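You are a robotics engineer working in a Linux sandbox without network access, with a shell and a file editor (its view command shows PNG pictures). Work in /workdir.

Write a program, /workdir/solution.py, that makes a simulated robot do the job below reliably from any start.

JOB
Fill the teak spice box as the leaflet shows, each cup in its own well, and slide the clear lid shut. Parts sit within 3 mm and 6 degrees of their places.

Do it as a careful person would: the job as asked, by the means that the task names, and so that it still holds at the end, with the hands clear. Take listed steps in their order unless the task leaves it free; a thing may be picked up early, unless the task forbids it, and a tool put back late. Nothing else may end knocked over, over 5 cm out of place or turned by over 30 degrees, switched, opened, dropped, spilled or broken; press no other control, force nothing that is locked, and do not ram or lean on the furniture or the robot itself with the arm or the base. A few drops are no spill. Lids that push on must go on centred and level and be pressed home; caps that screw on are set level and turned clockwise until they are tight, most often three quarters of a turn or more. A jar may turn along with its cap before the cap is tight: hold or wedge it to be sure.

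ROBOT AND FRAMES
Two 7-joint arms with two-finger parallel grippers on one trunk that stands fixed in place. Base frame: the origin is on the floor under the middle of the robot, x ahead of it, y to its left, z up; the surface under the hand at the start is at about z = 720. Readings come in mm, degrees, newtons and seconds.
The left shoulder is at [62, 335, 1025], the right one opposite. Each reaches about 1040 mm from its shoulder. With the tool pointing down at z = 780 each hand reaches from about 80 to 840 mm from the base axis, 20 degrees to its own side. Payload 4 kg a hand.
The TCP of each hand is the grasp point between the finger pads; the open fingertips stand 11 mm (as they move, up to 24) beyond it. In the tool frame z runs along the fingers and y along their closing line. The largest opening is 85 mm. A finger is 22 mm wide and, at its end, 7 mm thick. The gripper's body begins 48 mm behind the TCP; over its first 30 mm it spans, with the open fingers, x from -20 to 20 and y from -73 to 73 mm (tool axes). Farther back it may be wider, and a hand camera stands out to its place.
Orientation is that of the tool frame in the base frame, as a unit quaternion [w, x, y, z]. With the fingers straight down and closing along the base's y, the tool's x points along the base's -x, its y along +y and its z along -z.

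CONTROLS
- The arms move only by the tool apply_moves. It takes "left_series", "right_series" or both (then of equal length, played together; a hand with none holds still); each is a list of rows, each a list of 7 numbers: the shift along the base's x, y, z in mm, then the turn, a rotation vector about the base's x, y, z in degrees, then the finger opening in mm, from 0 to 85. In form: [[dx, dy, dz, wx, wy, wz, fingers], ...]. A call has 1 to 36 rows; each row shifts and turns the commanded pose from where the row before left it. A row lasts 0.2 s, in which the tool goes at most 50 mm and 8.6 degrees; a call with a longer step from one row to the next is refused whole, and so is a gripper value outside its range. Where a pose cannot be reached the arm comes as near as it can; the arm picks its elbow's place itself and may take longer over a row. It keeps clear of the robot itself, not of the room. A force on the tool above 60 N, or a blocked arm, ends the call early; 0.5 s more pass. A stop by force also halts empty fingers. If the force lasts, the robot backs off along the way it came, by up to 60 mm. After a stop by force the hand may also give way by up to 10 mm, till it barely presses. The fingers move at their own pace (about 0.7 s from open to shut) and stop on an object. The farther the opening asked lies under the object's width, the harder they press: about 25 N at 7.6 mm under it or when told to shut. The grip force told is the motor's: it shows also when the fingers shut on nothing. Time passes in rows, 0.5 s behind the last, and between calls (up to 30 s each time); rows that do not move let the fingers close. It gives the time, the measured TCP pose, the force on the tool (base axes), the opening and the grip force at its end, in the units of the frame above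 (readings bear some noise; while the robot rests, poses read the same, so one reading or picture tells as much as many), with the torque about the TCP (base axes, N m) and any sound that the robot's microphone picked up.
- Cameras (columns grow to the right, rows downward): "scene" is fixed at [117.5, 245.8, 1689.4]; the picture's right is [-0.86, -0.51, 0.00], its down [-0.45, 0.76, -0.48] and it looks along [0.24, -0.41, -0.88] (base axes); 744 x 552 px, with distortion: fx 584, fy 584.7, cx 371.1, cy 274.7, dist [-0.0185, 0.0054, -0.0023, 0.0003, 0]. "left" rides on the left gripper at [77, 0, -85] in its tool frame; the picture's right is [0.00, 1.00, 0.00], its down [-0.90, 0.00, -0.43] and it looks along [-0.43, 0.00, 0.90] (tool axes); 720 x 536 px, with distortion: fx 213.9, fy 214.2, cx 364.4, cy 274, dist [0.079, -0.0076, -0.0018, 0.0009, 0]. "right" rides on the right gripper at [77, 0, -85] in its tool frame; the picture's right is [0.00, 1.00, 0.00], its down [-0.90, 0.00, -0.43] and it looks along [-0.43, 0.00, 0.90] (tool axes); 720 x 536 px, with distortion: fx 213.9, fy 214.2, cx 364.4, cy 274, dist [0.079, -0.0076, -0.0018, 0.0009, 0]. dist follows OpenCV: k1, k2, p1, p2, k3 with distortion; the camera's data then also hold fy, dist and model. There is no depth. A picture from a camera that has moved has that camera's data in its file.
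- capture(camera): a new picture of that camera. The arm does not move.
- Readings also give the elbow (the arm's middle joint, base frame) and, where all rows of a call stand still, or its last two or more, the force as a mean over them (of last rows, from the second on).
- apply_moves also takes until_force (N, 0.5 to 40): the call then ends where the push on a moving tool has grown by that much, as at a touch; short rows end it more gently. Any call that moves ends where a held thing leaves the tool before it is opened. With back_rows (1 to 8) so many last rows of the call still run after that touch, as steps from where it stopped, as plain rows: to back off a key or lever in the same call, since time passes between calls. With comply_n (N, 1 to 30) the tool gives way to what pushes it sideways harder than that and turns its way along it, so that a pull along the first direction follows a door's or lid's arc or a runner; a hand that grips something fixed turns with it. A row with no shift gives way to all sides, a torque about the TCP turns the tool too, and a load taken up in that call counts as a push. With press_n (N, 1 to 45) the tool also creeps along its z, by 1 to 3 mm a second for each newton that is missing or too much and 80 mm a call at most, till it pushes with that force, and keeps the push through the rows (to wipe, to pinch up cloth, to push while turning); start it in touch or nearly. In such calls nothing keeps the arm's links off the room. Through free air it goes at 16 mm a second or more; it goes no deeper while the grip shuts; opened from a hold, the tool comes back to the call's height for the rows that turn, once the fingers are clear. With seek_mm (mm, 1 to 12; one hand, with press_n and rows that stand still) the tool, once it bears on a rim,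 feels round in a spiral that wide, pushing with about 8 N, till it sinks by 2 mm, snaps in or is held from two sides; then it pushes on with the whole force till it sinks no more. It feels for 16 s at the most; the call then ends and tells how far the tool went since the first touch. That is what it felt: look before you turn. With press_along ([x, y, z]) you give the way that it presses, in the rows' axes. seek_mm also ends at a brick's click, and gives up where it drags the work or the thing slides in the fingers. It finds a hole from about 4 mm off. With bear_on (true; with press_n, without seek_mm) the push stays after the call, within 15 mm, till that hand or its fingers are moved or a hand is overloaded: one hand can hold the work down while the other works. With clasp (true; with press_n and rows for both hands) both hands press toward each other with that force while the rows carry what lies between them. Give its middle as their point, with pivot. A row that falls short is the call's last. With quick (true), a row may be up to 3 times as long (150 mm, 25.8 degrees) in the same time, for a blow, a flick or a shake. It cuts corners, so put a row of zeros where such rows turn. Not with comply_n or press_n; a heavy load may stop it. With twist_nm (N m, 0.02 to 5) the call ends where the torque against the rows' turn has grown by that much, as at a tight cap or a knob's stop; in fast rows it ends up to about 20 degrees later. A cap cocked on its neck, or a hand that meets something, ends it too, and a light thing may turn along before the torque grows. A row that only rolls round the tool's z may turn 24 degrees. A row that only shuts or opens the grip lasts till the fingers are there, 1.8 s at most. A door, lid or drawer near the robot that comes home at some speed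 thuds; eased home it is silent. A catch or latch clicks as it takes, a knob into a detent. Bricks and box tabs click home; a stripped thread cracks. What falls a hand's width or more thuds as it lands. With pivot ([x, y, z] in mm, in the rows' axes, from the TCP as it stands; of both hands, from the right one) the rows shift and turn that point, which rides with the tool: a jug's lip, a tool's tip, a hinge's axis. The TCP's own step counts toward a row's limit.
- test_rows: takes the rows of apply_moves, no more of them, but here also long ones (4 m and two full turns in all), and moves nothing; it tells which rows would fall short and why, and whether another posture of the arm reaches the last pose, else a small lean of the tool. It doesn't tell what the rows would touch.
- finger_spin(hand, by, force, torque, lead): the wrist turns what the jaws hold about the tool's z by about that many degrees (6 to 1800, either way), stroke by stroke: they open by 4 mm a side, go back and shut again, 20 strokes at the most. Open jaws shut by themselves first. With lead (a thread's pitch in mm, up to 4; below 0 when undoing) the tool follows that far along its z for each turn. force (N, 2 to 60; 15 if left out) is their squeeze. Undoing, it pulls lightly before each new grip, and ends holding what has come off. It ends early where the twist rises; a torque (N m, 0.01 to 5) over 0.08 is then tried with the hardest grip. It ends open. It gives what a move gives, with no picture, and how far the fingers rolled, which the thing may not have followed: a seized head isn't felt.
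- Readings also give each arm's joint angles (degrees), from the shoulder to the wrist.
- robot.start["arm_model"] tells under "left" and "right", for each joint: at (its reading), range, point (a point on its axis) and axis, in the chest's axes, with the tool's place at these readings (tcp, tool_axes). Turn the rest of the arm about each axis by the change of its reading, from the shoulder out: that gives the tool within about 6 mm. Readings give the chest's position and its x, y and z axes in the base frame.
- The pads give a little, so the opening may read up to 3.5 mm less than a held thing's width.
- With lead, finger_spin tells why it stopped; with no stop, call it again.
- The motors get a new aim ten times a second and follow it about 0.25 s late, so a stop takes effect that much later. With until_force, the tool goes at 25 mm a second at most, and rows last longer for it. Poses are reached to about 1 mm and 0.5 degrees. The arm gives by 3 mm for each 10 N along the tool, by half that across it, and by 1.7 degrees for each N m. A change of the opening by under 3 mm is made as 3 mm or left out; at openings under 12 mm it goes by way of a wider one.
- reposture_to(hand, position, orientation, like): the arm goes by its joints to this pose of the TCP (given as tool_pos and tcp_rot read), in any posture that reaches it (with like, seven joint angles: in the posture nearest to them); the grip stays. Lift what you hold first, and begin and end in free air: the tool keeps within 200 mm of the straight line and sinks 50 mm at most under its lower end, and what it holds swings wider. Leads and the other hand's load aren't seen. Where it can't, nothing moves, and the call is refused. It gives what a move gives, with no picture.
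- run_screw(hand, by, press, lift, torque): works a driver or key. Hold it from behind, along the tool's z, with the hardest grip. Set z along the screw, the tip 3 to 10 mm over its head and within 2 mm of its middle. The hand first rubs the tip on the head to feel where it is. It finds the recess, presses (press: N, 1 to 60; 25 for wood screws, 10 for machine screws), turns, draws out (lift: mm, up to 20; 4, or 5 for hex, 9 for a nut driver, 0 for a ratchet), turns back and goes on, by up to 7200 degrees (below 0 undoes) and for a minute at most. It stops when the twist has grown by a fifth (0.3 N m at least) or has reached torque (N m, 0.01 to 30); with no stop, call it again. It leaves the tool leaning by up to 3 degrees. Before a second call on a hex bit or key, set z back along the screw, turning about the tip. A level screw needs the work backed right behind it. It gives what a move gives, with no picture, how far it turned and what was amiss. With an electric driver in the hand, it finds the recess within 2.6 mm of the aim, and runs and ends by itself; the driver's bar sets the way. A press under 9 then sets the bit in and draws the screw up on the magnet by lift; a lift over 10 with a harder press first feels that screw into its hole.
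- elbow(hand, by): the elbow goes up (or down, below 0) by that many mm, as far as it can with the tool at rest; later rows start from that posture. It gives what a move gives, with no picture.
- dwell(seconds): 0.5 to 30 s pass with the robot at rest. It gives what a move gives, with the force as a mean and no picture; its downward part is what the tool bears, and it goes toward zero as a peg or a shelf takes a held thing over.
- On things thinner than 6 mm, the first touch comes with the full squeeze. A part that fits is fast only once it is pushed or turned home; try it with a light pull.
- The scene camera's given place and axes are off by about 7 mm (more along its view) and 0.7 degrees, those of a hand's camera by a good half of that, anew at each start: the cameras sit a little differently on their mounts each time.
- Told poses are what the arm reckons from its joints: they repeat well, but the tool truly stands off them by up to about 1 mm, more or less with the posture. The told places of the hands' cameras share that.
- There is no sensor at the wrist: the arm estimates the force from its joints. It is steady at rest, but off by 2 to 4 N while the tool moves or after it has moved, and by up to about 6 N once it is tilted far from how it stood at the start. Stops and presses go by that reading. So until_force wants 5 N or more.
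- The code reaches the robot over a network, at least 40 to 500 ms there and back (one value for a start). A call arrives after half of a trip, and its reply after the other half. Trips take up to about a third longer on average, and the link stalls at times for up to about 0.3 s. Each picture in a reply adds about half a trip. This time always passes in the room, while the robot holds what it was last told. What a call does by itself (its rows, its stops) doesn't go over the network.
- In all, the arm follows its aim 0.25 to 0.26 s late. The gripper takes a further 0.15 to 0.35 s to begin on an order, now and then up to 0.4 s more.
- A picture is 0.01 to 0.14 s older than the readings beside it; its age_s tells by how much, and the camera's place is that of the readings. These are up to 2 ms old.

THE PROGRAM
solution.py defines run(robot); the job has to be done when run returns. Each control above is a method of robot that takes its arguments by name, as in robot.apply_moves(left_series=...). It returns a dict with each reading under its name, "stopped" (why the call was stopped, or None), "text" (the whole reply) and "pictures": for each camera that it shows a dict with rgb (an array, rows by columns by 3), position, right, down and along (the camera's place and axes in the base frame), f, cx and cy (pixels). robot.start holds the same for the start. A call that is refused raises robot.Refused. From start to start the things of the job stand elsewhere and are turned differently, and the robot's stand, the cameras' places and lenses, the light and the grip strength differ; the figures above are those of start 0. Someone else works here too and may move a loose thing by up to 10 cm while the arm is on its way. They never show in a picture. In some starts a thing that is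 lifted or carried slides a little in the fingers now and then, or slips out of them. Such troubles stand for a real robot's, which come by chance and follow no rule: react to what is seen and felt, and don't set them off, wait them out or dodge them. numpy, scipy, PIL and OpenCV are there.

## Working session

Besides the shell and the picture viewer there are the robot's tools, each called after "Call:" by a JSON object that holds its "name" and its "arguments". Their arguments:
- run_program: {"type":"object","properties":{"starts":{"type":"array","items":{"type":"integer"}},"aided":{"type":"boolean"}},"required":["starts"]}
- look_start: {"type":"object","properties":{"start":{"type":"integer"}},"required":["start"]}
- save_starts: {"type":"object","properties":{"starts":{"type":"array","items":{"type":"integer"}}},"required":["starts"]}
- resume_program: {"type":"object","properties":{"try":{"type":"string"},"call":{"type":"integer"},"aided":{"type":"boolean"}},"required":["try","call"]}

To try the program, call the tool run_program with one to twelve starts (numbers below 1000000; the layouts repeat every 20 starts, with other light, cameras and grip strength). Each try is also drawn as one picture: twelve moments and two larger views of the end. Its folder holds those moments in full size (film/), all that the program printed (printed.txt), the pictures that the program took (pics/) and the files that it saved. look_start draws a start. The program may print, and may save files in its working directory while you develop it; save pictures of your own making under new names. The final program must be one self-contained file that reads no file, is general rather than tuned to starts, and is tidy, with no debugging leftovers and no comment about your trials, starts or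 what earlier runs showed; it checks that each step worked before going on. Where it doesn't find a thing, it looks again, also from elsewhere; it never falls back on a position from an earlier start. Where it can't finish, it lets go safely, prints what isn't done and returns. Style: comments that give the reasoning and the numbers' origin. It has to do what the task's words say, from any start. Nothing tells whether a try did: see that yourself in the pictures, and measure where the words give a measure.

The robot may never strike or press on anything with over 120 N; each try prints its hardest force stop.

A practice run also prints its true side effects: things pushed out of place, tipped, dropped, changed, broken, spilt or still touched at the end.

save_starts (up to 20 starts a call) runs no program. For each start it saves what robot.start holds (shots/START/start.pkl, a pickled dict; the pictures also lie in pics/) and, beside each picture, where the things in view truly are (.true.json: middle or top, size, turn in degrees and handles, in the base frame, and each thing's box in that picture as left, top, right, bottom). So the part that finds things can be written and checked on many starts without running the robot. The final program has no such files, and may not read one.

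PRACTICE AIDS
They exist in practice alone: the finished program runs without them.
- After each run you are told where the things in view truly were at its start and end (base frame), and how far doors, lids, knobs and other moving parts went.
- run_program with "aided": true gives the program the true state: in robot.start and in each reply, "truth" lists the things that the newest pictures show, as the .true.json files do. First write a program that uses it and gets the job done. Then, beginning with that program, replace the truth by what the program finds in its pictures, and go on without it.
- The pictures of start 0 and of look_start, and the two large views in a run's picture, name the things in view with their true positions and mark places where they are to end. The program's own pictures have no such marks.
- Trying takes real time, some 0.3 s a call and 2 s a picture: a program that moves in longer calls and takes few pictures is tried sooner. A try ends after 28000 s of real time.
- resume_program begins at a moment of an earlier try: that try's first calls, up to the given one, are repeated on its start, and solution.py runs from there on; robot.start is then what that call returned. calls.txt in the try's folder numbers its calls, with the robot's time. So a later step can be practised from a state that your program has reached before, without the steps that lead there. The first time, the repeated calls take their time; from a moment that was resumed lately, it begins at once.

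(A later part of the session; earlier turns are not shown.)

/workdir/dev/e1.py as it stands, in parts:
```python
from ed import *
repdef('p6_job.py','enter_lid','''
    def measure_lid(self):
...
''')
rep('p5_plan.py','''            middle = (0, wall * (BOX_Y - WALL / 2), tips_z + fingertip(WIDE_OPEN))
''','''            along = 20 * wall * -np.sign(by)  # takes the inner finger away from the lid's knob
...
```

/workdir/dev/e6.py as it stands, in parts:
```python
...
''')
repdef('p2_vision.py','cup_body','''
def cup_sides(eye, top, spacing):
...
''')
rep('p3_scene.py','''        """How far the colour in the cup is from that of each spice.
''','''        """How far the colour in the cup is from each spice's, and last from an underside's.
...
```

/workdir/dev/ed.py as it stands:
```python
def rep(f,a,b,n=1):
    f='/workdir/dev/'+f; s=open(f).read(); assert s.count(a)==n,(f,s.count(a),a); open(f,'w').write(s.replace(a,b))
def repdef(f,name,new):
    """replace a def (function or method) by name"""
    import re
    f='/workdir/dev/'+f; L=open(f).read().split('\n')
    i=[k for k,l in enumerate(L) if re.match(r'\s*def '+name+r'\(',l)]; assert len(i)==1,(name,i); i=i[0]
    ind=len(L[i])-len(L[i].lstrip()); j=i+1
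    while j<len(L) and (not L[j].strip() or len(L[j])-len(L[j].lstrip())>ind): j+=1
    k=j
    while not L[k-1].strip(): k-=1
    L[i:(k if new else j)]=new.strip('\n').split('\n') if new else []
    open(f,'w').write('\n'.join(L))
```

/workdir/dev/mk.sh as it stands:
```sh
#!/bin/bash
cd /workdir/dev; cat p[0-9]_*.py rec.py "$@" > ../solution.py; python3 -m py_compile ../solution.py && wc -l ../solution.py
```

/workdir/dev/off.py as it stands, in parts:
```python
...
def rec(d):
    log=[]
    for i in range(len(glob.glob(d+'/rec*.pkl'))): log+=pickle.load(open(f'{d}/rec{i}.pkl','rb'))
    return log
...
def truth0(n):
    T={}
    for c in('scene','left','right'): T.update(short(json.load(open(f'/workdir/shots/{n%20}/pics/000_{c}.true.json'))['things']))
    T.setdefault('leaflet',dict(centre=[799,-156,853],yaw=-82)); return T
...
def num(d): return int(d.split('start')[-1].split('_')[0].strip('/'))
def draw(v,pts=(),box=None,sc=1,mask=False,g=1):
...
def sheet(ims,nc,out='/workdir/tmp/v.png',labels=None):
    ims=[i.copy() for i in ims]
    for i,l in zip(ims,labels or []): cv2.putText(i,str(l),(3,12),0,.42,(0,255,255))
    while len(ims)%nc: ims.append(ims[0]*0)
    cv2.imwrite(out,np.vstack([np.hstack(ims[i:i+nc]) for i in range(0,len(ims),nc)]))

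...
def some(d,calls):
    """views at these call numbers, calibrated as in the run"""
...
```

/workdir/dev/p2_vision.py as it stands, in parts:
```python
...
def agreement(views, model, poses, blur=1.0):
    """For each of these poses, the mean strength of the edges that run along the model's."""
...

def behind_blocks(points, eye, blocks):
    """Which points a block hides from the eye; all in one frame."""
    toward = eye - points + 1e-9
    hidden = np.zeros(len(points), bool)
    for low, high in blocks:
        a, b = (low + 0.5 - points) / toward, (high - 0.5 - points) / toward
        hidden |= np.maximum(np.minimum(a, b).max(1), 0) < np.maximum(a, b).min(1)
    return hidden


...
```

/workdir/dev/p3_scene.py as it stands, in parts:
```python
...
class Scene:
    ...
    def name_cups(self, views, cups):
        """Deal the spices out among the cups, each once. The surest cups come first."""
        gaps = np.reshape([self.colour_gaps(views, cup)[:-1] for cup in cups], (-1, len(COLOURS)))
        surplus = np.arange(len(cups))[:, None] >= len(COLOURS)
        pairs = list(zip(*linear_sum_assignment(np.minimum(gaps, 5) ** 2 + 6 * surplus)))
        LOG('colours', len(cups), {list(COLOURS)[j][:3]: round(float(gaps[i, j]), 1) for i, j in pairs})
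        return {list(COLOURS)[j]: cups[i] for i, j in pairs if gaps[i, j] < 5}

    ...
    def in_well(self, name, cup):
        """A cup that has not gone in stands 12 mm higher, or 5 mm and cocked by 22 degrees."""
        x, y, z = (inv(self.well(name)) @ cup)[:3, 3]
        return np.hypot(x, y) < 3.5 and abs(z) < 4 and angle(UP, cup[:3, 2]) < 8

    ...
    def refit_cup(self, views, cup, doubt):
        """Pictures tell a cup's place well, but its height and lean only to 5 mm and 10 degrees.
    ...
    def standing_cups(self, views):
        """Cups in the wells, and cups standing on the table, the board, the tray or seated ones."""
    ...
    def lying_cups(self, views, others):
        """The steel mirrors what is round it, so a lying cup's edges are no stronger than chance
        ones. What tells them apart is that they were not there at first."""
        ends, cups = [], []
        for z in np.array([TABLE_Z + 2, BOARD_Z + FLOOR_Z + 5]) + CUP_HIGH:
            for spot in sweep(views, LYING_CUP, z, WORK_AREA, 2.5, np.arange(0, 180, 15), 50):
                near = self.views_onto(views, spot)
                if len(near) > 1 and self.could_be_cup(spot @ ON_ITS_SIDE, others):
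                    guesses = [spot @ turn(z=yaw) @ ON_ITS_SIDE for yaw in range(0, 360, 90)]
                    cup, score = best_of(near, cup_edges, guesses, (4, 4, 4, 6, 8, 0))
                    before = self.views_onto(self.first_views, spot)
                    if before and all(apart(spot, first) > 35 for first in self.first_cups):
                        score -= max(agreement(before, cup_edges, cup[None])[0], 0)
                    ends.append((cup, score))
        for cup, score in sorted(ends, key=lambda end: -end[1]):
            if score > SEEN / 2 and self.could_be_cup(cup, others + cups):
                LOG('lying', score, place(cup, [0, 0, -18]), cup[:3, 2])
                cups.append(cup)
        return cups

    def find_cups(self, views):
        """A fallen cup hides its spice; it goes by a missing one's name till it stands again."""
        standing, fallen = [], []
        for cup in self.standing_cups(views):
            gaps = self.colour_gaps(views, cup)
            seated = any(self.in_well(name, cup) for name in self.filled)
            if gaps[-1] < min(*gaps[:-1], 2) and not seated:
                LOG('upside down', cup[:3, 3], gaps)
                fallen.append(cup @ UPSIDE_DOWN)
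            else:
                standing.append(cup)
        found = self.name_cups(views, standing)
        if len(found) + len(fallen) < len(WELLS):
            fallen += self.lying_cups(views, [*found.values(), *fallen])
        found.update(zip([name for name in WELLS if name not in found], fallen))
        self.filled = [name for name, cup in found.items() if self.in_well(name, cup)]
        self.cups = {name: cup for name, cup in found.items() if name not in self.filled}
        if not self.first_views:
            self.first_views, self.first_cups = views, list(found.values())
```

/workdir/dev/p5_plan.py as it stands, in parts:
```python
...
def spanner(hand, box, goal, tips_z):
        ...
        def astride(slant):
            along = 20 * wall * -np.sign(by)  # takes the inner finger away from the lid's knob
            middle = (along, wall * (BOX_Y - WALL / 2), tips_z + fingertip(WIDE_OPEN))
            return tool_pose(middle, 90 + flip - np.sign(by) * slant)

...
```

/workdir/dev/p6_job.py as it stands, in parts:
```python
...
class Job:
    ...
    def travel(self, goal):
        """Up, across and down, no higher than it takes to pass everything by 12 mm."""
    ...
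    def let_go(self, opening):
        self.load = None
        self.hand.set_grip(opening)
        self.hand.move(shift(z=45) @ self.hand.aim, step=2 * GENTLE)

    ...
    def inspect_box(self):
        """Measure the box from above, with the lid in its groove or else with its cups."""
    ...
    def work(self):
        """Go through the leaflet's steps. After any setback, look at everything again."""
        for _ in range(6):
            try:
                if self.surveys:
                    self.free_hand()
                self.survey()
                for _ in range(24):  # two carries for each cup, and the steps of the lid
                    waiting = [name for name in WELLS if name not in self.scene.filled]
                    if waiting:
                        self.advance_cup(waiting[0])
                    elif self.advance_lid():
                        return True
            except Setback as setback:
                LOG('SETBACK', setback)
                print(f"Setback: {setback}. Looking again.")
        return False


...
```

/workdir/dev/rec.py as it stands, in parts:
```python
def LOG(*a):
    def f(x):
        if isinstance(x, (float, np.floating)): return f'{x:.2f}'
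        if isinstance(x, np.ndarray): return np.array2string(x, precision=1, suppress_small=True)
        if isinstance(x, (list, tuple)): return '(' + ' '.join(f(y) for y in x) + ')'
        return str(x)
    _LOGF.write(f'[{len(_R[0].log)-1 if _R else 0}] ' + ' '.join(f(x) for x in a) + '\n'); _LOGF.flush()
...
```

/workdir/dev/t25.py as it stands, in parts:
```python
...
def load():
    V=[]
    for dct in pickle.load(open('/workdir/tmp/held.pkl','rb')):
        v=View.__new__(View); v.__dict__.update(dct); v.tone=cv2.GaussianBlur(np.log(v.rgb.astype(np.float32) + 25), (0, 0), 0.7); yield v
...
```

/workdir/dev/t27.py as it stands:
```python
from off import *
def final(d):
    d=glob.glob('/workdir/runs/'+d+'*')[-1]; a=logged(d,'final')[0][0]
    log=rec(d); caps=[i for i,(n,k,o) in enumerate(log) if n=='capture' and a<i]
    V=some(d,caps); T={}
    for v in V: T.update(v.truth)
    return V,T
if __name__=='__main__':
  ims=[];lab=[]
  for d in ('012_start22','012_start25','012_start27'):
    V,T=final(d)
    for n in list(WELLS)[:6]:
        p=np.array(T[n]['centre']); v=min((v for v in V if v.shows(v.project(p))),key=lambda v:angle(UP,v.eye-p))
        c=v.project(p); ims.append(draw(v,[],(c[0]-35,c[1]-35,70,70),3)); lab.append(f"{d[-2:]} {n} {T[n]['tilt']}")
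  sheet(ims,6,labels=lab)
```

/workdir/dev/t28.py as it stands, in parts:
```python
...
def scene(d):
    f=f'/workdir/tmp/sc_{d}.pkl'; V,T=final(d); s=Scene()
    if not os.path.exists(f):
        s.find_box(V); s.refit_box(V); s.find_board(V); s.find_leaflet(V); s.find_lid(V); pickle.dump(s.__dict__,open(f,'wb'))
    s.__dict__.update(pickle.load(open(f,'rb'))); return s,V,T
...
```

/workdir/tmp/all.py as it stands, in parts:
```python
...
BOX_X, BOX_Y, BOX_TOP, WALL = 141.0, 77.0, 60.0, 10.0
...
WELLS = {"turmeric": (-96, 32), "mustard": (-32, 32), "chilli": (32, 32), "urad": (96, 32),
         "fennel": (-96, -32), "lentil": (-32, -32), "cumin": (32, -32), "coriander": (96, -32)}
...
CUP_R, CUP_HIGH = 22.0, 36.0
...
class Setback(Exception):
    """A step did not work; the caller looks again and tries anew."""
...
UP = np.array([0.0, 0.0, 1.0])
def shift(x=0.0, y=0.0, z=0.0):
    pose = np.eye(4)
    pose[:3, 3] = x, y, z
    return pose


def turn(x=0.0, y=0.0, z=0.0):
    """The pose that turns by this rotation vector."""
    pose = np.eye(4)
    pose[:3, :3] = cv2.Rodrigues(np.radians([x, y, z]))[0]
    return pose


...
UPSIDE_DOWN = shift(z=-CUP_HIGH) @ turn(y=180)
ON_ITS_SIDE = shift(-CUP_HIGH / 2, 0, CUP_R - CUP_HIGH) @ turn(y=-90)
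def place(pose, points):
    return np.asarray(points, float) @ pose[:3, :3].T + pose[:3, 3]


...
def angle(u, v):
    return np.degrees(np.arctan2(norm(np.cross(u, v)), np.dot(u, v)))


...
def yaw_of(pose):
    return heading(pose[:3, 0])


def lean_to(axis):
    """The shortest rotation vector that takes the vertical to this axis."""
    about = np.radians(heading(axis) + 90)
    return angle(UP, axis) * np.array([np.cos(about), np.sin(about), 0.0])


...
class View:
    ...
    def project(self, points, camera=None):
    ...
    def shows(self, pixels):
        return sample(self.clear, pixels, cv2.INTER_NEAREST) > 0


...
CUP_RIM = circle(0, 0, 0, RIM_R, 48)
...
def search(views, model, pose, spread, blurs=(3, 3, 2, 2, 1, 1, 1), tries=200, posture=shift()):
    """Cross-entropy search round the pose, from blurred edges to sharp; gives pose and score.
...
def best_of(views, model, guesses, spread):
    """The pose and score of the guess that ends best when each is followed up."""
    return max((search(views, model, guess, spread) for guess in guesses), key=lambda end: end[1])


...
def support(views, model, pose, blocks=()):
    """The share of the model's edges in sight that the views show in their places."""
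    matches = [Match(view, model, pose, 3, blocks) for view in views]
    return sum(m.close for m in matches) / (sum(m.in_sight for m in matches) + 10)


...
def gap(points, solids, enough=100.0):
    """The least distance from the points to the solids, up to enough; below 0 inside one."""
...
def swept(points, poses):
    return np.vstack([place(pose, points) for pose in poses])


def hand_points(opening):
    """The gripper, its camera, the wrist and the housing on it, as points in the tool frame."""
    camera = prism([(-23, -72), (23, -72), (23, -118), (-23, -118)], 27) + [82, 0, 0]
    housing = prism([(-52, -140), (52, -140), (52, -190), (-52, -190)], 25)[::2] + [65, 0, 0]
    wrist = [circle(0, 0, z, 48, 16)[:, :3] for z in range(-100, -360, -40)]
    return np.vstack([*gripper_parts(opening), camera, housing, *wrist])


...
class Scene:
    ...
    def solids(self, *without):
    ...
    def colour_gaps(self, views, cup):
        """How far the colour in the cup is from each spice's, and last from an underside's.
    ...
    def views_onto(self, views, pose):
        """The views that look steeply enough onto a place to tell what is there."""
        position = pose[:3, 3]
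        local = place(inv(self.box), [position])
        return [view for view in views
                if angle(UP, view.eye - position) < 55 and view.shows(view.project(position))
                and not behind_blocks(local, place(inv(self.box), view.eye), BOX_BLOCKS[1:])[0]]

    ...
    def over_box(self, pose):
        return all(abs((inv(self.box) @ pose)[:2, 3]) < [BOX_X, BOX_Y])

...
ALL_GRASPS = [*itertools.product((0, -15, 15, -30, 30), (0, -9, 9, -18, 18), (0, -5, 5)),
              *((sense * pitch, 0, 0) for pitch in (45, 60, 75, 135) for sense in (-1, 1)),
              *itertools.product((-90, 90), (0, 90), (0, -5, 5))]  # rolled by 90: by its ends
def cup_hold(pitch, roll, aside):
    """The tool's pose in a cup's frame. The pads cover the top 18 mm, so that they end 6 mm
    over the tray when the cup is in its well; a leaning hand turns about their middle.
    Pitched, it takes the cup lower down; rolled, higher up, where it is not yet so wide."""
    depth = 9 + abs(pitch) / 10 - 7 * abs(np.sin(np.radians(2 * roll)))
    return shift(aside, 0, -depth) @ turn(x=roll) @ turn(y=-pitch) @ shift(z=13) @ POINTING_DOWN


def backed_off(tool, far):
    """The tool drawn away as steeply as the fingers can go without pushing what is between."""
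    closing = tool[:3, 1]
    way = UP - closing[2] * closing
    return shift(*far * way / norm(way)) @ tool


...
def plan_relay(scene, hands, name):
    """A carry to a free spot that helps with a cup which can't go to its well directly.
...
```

```bash
cd /workdir/dev; python3 - <<'E'
from ed import *
rep('p5_plan.py','along = 20 * wall * -np.sign(by)','along = -12 * wall * np.sign(by)')
E
cat > t33.py <<'E'
from t28 import *
ims=[];lab=[]
for d in ('012_start22','012_start25','012_start27'):
    s,V,T=scene(d)
    for n in WELLS:
        t=T[n]; p=np.array(t['centre'])
        if not s.over_box(shift(*p)) and t['tilt']>30: continue
        spot=shift(*p)@shift(z=18); near=s.views_onto(V,spot); t0=time.time()
        st,ss=search(near,cup_edges,spot,(4,4,4,12,12,0))
        rim=search(near,CUP_RIM,spot,(3,3,3,0,0,0))[1]
        spot=shift(*p)@shift(z=14)@turn(z=yaw_of(s.box))
        ly,ls=best_of(near,cup_edges,[spot@turn(z=y)@ON_ITS_SIDE for y in range(0,360,90)],(4,4,4,6,8,0))
        print(d[-2:],n,t['tilt'],place(inv(s.box),p).round(),len(near),'stand %.2f rim %.2f lying %.2f'%(ss,rim,ls),'sup %.2f %.2f'%(support(near,cup_edges,st),support(near,cup_edges,ly)),(inv(s.box)@ly)[:3,2],place(ly,[0,0,-18])-p,'col %.1f'%s.colour_gaps(V,st)[:-1].min(),round(time.time()-t0,1))
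        if s.over_box(spot):
          for v in sorted(near,key=lambda v:angle(UP,v.eye-p))[:3]:
            c=v.project(p); ims.append(draw(v,[],(c[0]-35,c[1]-35,70,70),3)); lab.append(f"{d[-2:]} {n} {T[n]['tilt']}")
sheet(ims,6,labels=lab)
E
python3 t33.py
```

```text
22 chilli 90 [ 4. 41. 43.] 5 stand 0.34 rim 0.32 lying 0.41 sup 0.37 0.59 [0.97 0.23 0.02] [ 1.03  0.41 -1.67] col 2.6 0.5
22 urad 0 [-50. 157.  10.] 4 stand 0.68 rim 0.76 lying 0.35 sup 0.65 0.34 [0.39 0.92 0.04] [-1.86  2.48  0.22] col 0.8 0.3
22 fennel 90 [-95.  35.  31.] 8 stand 0.36 rim 0.40 lying 0.39 sup 0.32 0.60 [0.03 1.   0.  ] [-1.03 -0.34 -0.23] col 2.0 0.6
22 lentil 90 [-31. -30.  31.] 7 stand 0.40 rim 0.41 lying 0.46 sup 0.28 0.69 [ 0.02  1.   -0.01] [ 0.25 -0.93 -1.96] col 1.2 0.5
22 cumin 20 [-279.  122.   16.] 5 stand 0.49 rim 0.33 lying 0.31 sup 0.72 0.45 [-0.19  0.95 -0.25] [-1.84 -1.5  -0.47] col 0.4 0.4
22 coriander 0 [-238.  -67.   19.] 6 stand 0.53 rim 0.58 lying 0.27 sup 0.71 0.34 [-0.88  0.44 -0.18] [-2.11 -1.94  2.16] col 0.1 0.4
25 chilli 90 [31. 29. 30.] 6 stand 0.39 rim 0.39 lying 0.46 sup 0.36 0.75 [-0.01 -1.   -0.03] [-0.41 -0.39  0.38] col 2.0 0.5
25 urad 90 [99. 30. 30.] 7 stand 0.39 rim 0.36 lying 0.47 sup 0.35 0.66 [-0.02 -1.   -0.04] [-0.06 -0.75  1.01] col 1.3 0.5
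25 fennel 0 [-287.  -65.   18.] 6 stand 0.56 rim 0.64 lying 0.32 sup 0.71 0.32 [-0.95 -0.29  0.08] [-0.51  0.68 -3.31] col 0.1 0.5
25 lentil 90 [-33. -31.  30.] 7 stand 0.45 rim 0.45 lying 0.51 sup 0.42 0.61 [ 0.01 -1.   -0.05] [ 1.29 -0.28 -1.54] col 1.0 0.5
25 cumin 0 [-272.   72.   18.] 5 stand 0.60 rim 0.67 lying 0.32 sup 0.69 0.36 [ 0.98 -0.18  0.1 ] [1.09 0.22 1.04] col 0.4 0.4
25 coriander 0 [-347.    1.   18.] 6 stand 0.43 rim 0.45 lying 0.29 sup 0.60 0.41 [-1.   -0.03 -0.  ] [-1.02 -2.58 -1.76] col 0.2 0.4
27 mustard 159 [-33.  26.  34.] 7 stand 0.48 rim 0.36 lying 0.28 sup 0.49 0.35 [-0.98  0.11  0.17] [ 1.3  -0.06 -2.91] col 2.2 0.6
27 urad 67 [92. 31. 35.] 6 stand 0.37 rim 0.28 lying 0.53 sup 0.39 0.52 [ 0.11  0.92 -0.37] [-0.71  0.98 -1.77] col 2.2 0.5
27 fennel 0 [-172. -169.   10.] 3 stand 0.59 rim 0.63 lying 0.38 sup 0.58 0.46 [ 0.35 -0.94 -0.03] [3.16 3.69 2.92] col 0.3 0.2
27 lentil 90 [-35. -31.  31.] 7 stand 0.45 rim 0.46 lying 0.47 sup 0.34 0.45 [ 0.01 -1.   -0.02] [ 0.64  1.34 -2.06] col 1.0 0.5
27 cumin 0 [-246.  101.   19.] 6 stand 0.47 rim 0.55 lying 0.26 sup 0.51 0.40 [-0.97  0.19  0.16] [ 1.26  3.88 -5.44] col 0.2 0.5
27 coriander 0 [-261.  -48.   19.] 6 stand 0.47 rim 0.54 lying 0.26 sup 0.50 0.34 [-0.94 -0.35  0.02] [-0.85  1.   -3.94] col 0.1 0.4
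```

View /workdir/tmp/v.png

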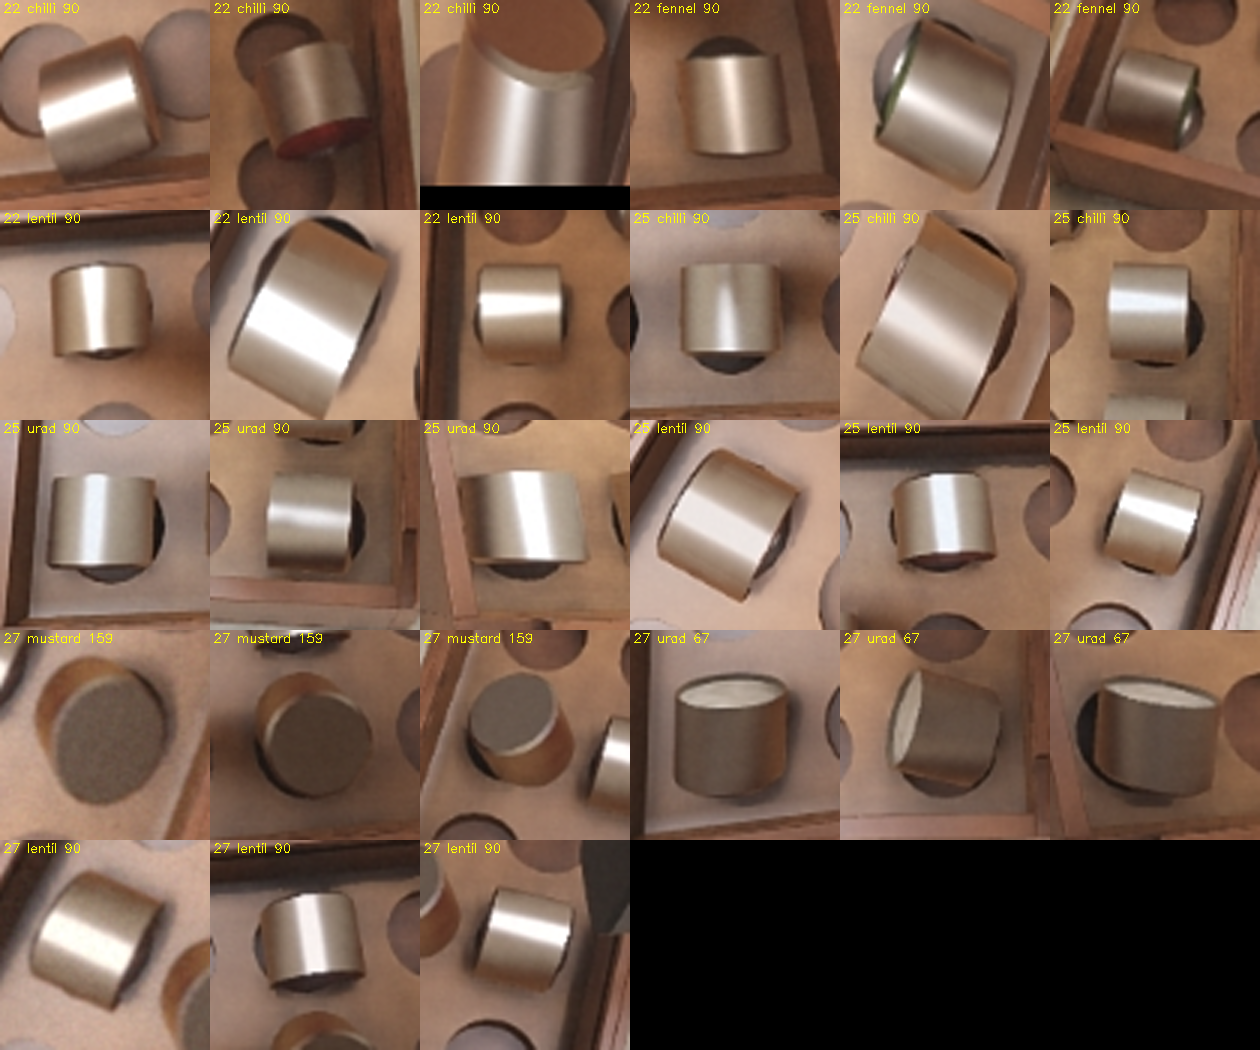

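```bash
cd /workdir/dev; cat > e2.py <<'E'
from ed import *
rep('p2_vision.py','''def behind_blocks(points''','''def lying_at(views, spot):
    """The pose and score of a cup that lies about there, along or across the spot's x."""
    guesses = [spot @ turn(z=yaw) @ ON_ITS_SIDE for yaw in range(0, 360, 90)]
    return best_of(views, cup_edges, guesses, (4, 4, 4, 6, 8, 0))


def behind_blocks(points''')
rep('p3_scene.py','''                    guesses = [spot @ turn(z=yaw) @ ON_ITS_SIDE for yaw in range(0, 360, 90)]
                    cup, score = best_of(near, cup_edges, guesses, (4, 4, 4, 6, 8, 0))
''','''                    cup, score = lying_at(near, spot)
''')
repdef('p3_scene.py','find_cups','''
    def as_fallen(self, views, cup):
        """The true pose of a cup that only seems to stand; None if it does stand.

        One that is upside down has the same outline. So, nearly, has one that lies in a well,
        but then the lying model fits as well, which it misses by 0.14 or more if the cup stands.
        """
        if not self.first_views or any(self.in_well(name, cup) for name in self.filled):
            return None
        if self.over_box(cup):
            near = self.views_onto(views, cup)
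            spot = shift(*place(cup, (0, 0, -CUP_HIGH / 2)) + UP * CUP_HIGH / 2)
            lying, score = lying_at(near, spot @ turn(z=yaw_of(self.box)))
            standing = max(agreement(near, model, cup[None])[0] for model in (cup_edges, CUP_RIM))
            LOG('lying?', score, standing, (inv(self.box) @ cup)[:3, 3])
            if score > standing - 0.05:
                return lying
        gaps = self.colour_gaps(views, cup)
        return cup @ UPSIDE_DOWN if gaps[-1] < min(*gaps[:-1], 2) else None

    def find_cups(self, views):
        """A fallen cup hides its spice; it goes by a missing one's name till it stands again."""
        cups = [(cup, self.as_fallen(views, cup)) for cup in self.standing_cups(views)]
        found = self.name_cups(views, [cup for cup, fallen in cups if fallen is None])
        fallen = [fallen for _, fallen in cups if fallen is not None]
        if len(found) + len(fallen) < len(WELLS):
            fallen += self.lying_cups(views, [*found.values(), *fallen])
        for cup in fallen: LOG('fallen', place(cup, [0, 0, -18]), cup[:3, 2])
        found.update(zip([name for name in WELLS if name not in found], fallen))
        self.filled = [name for name, cup in found.items() if self.in_well(name, cup)]
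        self.cups = {name: cup for name, cup in found.items() if name not in self.filled}
        if not self.first_views:
            self.first_views, self.first_cups = views, list(found.values())
''')
E
python3 e2.py; cat > t34.py <<'E'
from t28 import *
def found(d):
    s,V,T=scene(d); f=f'/workdir/tmp/cups_{d}.pkl'
    if not os.path.exists(f):
        dd=glob.glob('/workdir/runs/'+d)[0]; V0=some(d,[i for i,(n,k,o) in enumerate(rec(dd)) if n=='capture'][:10])
        s.first_views=V0; s.first_cups=[shift(*truth0(num(d))[n]['centre'])@shift(z=18) for n in WELLS]
        s.find_cups(V); pickle.dump((s.cups,s.filled),open(f,'wb'))
    s.cups,s.filled=pickle.load(open(f,'rb')); return s,V,T
if __name__=='__main__':
  ims=[];lab=[]
  for d in ('012_start22','012_start25','012_start27'):
    s,V,T=found(d)
    for n,c in s.cups.items():
        m=place(c,[0,0,-18]); k=min(WELLS,key=lambda n:norm(m-T[n]['centre']))
        print(d[-2:],n,k,place(inv(s.box),m).round(),m-T[k]['centre'],round(angle(UP,c[:3,2])),T[k]['tilt'])
        if abs(c[2,2])<.7:
            near=[v for v in V if v.shows(v.project(m)) and angle(UP,v.eye-m)<62]; near.sort(key=lambda v:angle(c[:3,2],v.eye-m))
            for v in near[0],near[-1]:
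                u=v.project(m); ims.append(draw(v,[place(c,[[0,0,z] for z in (6,8,10)])],(u[0]-35,u[1]-35,70,70),3)); lab.append(f"{d[-2:]} {k} {angle(c[:3,2],v.eye-m):.0f}")
  sheet(ims,6,labels=lab)
E
rm -f ../tmp/cups_*; python3 t34.py | grep -vE "seated\?|\] cup|fallen"
```

```text
[0] lying? 0.46 0.36 [-32. -32.  44.]
[0] colours 3 {'ura': 0.8, 'cor': 0.1, 'cum': 0.4}
[0] lying 0.43 [ 696.1 -160.3  741.1] [-0.  1. -0.]
[0] lying 0.37 [ 516.9 -170.8  769.5] [ 0.3 -0.9  0. ]
[0] lying 0.31 [501.  -73.3 758.9] [1.  0.1 0. ]
22 urad urad [-51. 158.   7.] [ 0.42  0.17 -2.38] 2 0
22 coriander coriander [-239.  -67.   18.] [-0.05  0.59 -0.53] 1 0
22 cumin cumin [-279.  122.   15.] [-0.38  0.27 -0.68] 19 20
22 turmeric lentil [-30. -30.  29.] [ 0.25 -0.89 -1.94] 91 90
22 mustard turmeric [-94. 168.   7.] [ 0.5   0.77 -2.79] 177 180
22 chilli mustard [  9. 221.  13.] [ 1.1  -0.33 -0.93] 91 90
22 fennel chilli [ 4. 42. 41.] [ 0.89  0.18 -1.5 ] 88 90
22 lentil fennel [-95.  34.  31.] [-1.01 -0.3  -0.07] 90 90
[0] lying? 0.51 0.42 [-32. -32.  44.]
[0] lying? 0.46 0.39 [29.5 26.6 41.3]
[0] lying? 0.47 0.38 [103.6  28.6  42.5]
[0] colours 3 {'cum': 0.4, 'fen': 0.1, 'cor': 0.2}
25 cumin cumin [-272.   72.   18.] [-0.66  0.52  0.34] 1 0
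25 fennel fennel [-287.  -66.   18.] [-0.62 -0.13  0.2 ] 1 0
25 coriander coriander [-345.   -0.   17.] [-1.   -1.97 -0.99] 6 0
25 turmeric lentil [-32. -30.  28.] [ 1.29 -0.22 -1.52] 93 90
25 mustard mustard [-98. 150.   7.] [-0.58  0.28 -1.87] 179 180
25 chilli turmeric [-134.  176.    8.] [-0.23  1.14 -0.8 ] 178 180
25 urad chilli [32. 28. 30.] [-0.49 -0.59  0.46] 91 90
25 lentil urad [99. 30. 31.] [-0.06 -0.72  1.04] 92 90
[0] lying? 0.47 0.40 [-32. -32.  44.]
[0] lying? 0.28 0.48 [-32.6  31.5  48. ]
[0] lying? 0.53 0.37 [102.1  32.1  43.6]
[0] colours 3 {'fen': 0.3, 'cor': 0.1, 'cum': 0.2}
[0] lying 0.29 [615.5  31.7 737. ] [ 0.3 -0.9 -0.1]
27 fennel fennel [-172. -171.    7.] [-1.95 -0.45 -2.05] 3 0
27 coriander coriander [-262.  -48.   18.] [-0.22  0.41 -1.03] 2 0
27 cumin cumin [-246.  101.   17.] [-0.22 -0.1  -1.39] 2 0
27 turmeric lentil [-36. -30.  28.] [ 0.66  1.37 -2.08] 91 90
27 mustard mustard [-34.  25.  31.] [-1.58  0.9  -2.19] 158 159
27 chilli chilli [ 28. 184.   8.] [-0.13  0.05 -1.75] 178 180
27 urad urad [91. 30. 33.] [-0.69  1.03 -1.73] 112 67
27 lentil turmeric [-129.  191.    9.] [-1.54  2.67 -4.97] 96 90
```

View /workdir/tmp/v.png

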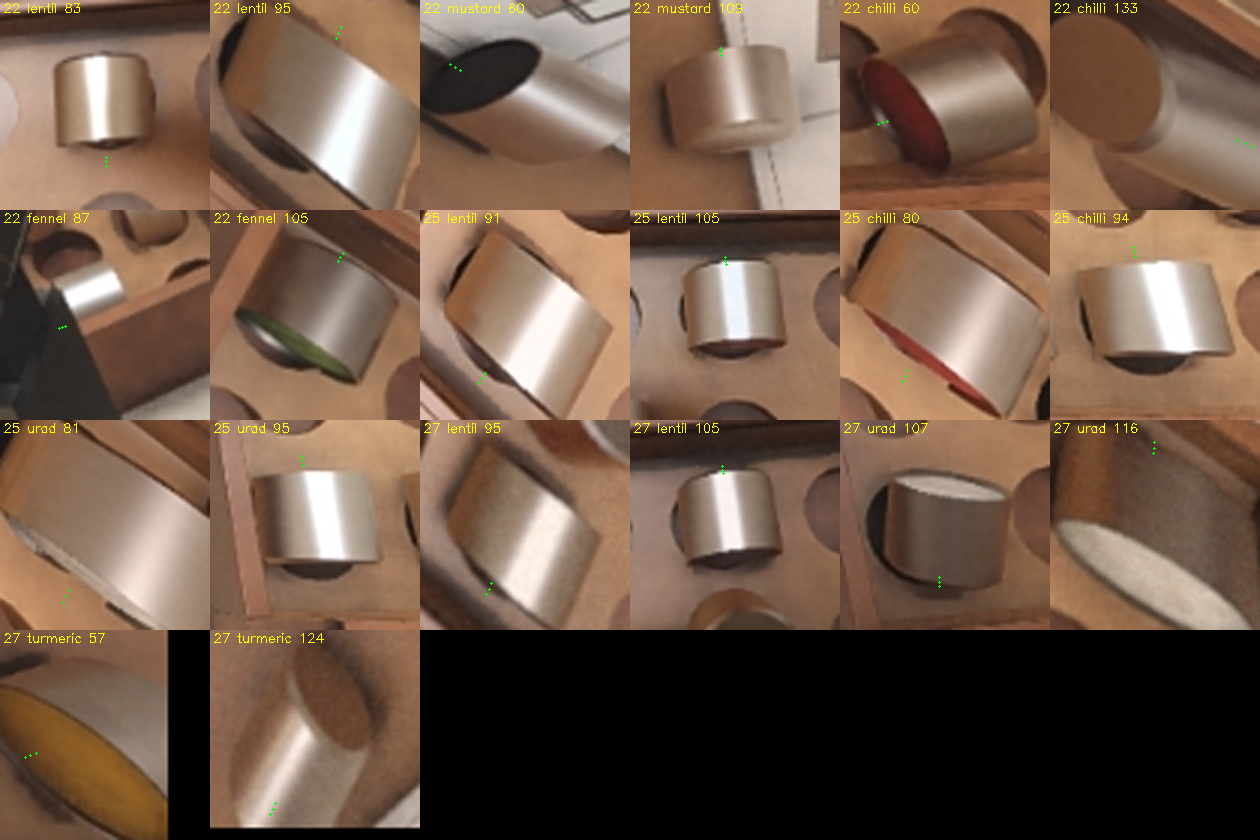

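```bash
cd /workdir/dev; python3 - <<'E'
from ed import *
rep('p3_scene.py','''        for cup in fallen: LOG(''','''        fallen = [self.refit_cup(self.views_onto(views, cup), cup, 2) for cup in fallen]
        for cup in fallen: LOG(''')
E
cat > t35.py <<'E'
from t34 import *
for d in sys.argv[1:]:
    s,V,T=found(d); hands=[V[0].hand,V[-1].hand]; c0=dict(s.cups)
    for n,c in c0.items():
        if c[2,2]>.7: continue
        s.cups=dict(c0); print(d[-2:],n,place(inv(s.box)@c,[0,0,-18]).round(),c[:3,2].round(1))
        for k in range(4):
            t0=time.time()
            try: o,ca,g=plan_relay(s,hands,n); print('   ->',o,ca.hand.side,round(ca.cost),ca.opening,lean_to(-ca.hold[:3,2]).round(),ca.hold[2,1].round(),g[:3,3],g[:3,2].round(),round(time.time()-t0),'s')
            except Setback as e: print('   ',e); break
            s.cups[o]=g@ca.spin@inv(ca.pick)@s.cups[o]
            if s.cups[n][2,2]>.7: break
E
rm -f ../tmp/cups_*; (python3 t35.py 012_start22 > ../tmp/o1.txt &  python3 t35.py 012_start25 012_start27 > ../tmp/o2.txt; wait); cat ../tmp/o1.txt ../tmp/o2.txt | grep -v "^\[0"
```

```text
22 turmeric [-30. -30.  28.] [ 1.   0.1 -0. ]
   -> turmeric left 23 58.0 [ 0. 90.  0.] 0.0 [ 290. -158.  742.] [-0. -1.  0.] 7 s
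   -> turmeric right 13 58.0 [  0. -30.   0.] 0.0 [ 290. -160.  756.] [0. 0. 1.] 0 s
22 mustard [-94. 168.  10.] [-0. -0. -1.]
   -> mustard left 33 58.0 [   0. -135.    0.] 0.0 [490.   42.  750.6] [-0. -1.  0.] 1 s
   -> mustard left 15 58.0 [  0. -45.   0.] 0.0 [490.   60.  764.6] [0. 0. 1.] 1 s
22 chilli [  8. 221.  14.] [-0.1  1.   0. ]
   -> chilli left 27 58.0 [  0. -90.   0.] 0.0 [490.   42.  750.6] [-0. -1.  0.] 6 s
   -> chilli left 15 58.0 [  0. -45.   0.] 0.0 [490.   60.  764.6] [0. 0. 1.] 1 s
22 fennel [ 4. 42. 42.] [ 0.3 -0.9  0. ]
   -> fennel left 40 50.0 [ 0. 90.  0.] 1.0 [ 310. -238.  742.] [-0. -1.  0.] 8 s
   -> fennel right 12 58.0 [  0. -30.   0.] 0.0 [ 310. -240.  756.] [0. 0. 1.] 0 s
22 lentil [-95.  34.  31.] [ 1.   0.1 -0. ]
    no hand can get at the lentil
25 turmeric [-33. -30.  28.] [-1. -0. -0.]
   -> turmeric left 24 58.0 [ 0. 90.  0.] 0.0 [290. -78. 742.] [-0. -1.  0.] 7 s
   -> turmeric left 14 58.0 [ 0. 45.  0.] 0.0 [290. -80. 756.] [0. 0. 1.] 0 s
25 mustard [-98. 150.   9.] [ 0.  0. -1.]
   -> mustard left 38 58.0 [  0. 135.   0.] 0.0 [450.  102.  750.6] [-0. -1.  0.] 1 s
   -> mustard right 18 58.0 [ 0. 60.  0.] 0.0 [450.  120.  764.6] [0. 0. 1.] 1 s
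25 chilli [-134.  176.    9.] [ 0.  0. -1.]
   -> chilli left 35 58.0 [  0. 135.   0.] 0.0 [450.  102.  750.6] [-0. -1.  0.] 1 s
   -> chilli right 18 58.0 [ 0. 60.  0.] 0.0 [450.  120.  764.6] [0. 0. 1.] 1 s
25 urad [32. 28. 30.] [-1. -0. -0.]
   -> urad left 27 58.0 [ 0. 90.  0.] 0.0 [ 290. -158.  742.] [-0. -1.  0.] 8 s
   -> urad left 16 58.0 [ 0. 60.  0.] 0.0 [ 290. -160.  756.] [0. 0. 1.] 1 s
25 lentil [99. 30. 31.] [-1. -0. -0.]
   -> lentil left 48 40.0 [ 0. 90.  0.] 1.0 [ 290. -218.  742.] [-0. -1.  0.] 7 s
   -> lentil right 13 58.0 [  0. -30.   0.] 0.0 [ 290. -220.  756.] [0. 0. 1.] 0 s
27 turmeric [-36. -30.  28.] [-1.  -0.1 -0. ]
   -> turmeric left 24 58.0 [ 0. 90.  0.] 0.0 [ 290. -158.  742.] [-0. -1.  0.] 8 s
   -> turmeric left 18 58.0 [ 0. 60.  0.] 0.0 [ 290. -160.  756.] [0. 0. 1.] 1 s
27 mustard [-34.  26.  33.] [-0.3  0.  -0.9]
   -> mustard left 53 58.0 [  0. 135.   0.] 0.0 [ 290. -178.  742.] [-0. -1.  0.] 1 s
   -> mustard left 16 58.0 [ 0. 60.  0.] 0.0 [ 290. -180.  756.] [0. 0. 1.] 1 s
27 chilli [ 28. 183.  10.] [ 0. -0. -1.]
   -> chilli right 35 58.0 [   0. -135.    0.] 0.0 [590. -82. 742.] [-0.  1.  0.] 2 s
   -> chilli left 15 59.5 [ -8. -30.   0.] -0.0 [590. -80. 756.] [0. 0. 1.] 1 s
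27 urad [91. 30. 33.] [ 0.9 -0.  -0.4]
   -> urad right 42 48.0 [ 0. 90.  0.] 0.0 [ 290. -298.  742.] [-0. -1.  0.] 6 s
   -> urad right 12 58.0 [  0. -30.   0.] 0.0 [ 290. -280.  756.] [0. 0. 1.] 0 s
27 lentil [-127.  191.   14.] [ 0.3 -0.9  0. ]
   -> lentil right 41 58.0 [  0. -45.   0.] 0.0 [570.  60. 756.] [0. 0. 1.] 2 s
```

```bash
cd /workdir/dev; cat > t36.py <<'E'
from t34 import *
s,V,T=found('012_start22'); cup=s.cups['lentil']; solids=s.solids('lentil'); R=[]
for g in ALL_GRASPS:
    if abs(g[0])<70 or abs(g[0])>100: continue
    hold=cup_hold(*g); op=48-8*(g[1]==90); P=hand_points(op)
    for spin in range(0,360,5):
        tool=cup@turn(z=spin)@hold
        if angle(UP,-tool[:3,2])<62 and abs(angle(UP,tool[:3,1])-90)<40:
            R.append((round(gap(swept(P,[backed_off(tool,f) for f in(0,15,35)]),solids,8),1),g,spin,round(angle(UP,-tool[:3,2]))))
for r in sorted(R)[::-1][:14]: print(r)
E
python3 t36.py; cat > x_sab.py <<'E'

# dev only: let one or two cups fall over the box's wall, to practise the rescue
_put = Job.put_in_well
_S = {}
def _sab(job, spin):
    sc = job.scene
    if not _S:
        _S['rng'] = np.random.default_rng(int(abs(sc.box[0, 3]) * 1000))
        _S['todo'] = list(_S['rng'].choice(list(WELLS), 2, replace=False))
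    rng, name = _S['rng'], job.load
    if name in _S['todo']:
        _S['todo'].remove(name)
        x, y = WELLS[name]
        side = np.sign((inv(sc.box) @ job.hand.aim)[1, 3])
        goal = sc.box @ shift(x + rng.uniform(-30, 30), side * rng.uniform(45, 95), BOX_TOP + 36 + 14) @ spin @ job.hold
        job.travel(goal)
        job.let_go(70)
        raise Setback("TEST drop " + name)
    _put(job, spin)
Job.put_in_well = _sab
Job.advance_lid = lambda job: job.inspect_box() or True
E
python3 - <<'E'
from ed import *
rep('p6_job.py','for _ in range(6):\n            try','for _ in range(9):\n            try')
rep('p6_job.py','range(24):','range(30):')
E
./mk.sh x_sab.py
```

```text
(np.float64(-0.4), (90, 0, -5), 190, 11)
(np.float64(-0.4), (-90, 0, 5), 10, 11)
(np.float64(-1.2), (90, 0, -5), 185, 6)
(np.float64(-1.2), (-90, 0, 5), 5, 6)
(np.float64(-1.6), (90, 0, -5), 195, 16)
(np.float64(-1.6), (-90, 0, 5), 15, 16)
(np.float64(-1.7), (90, 90, -5), 195, 16)
(np.float64(-1.7), (90, 90, -5), 190, 11)
(np.float64(-1.7), (90, 90, -5), 185, 6)
(np.float64(-1.7), (90, 90, -5), 180, 2)
(np.float64(-1.7), (90, 0, -5), 180, 2)
(np.float64(-1.7), (-90, 90, 5), 15, 16)
(np.float64(-1.7), (-90, 90, 5), 10, 11)
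(np.float64(-1.7), (-90, 90, 5), 5, 6)
1695 ../solution.py
```

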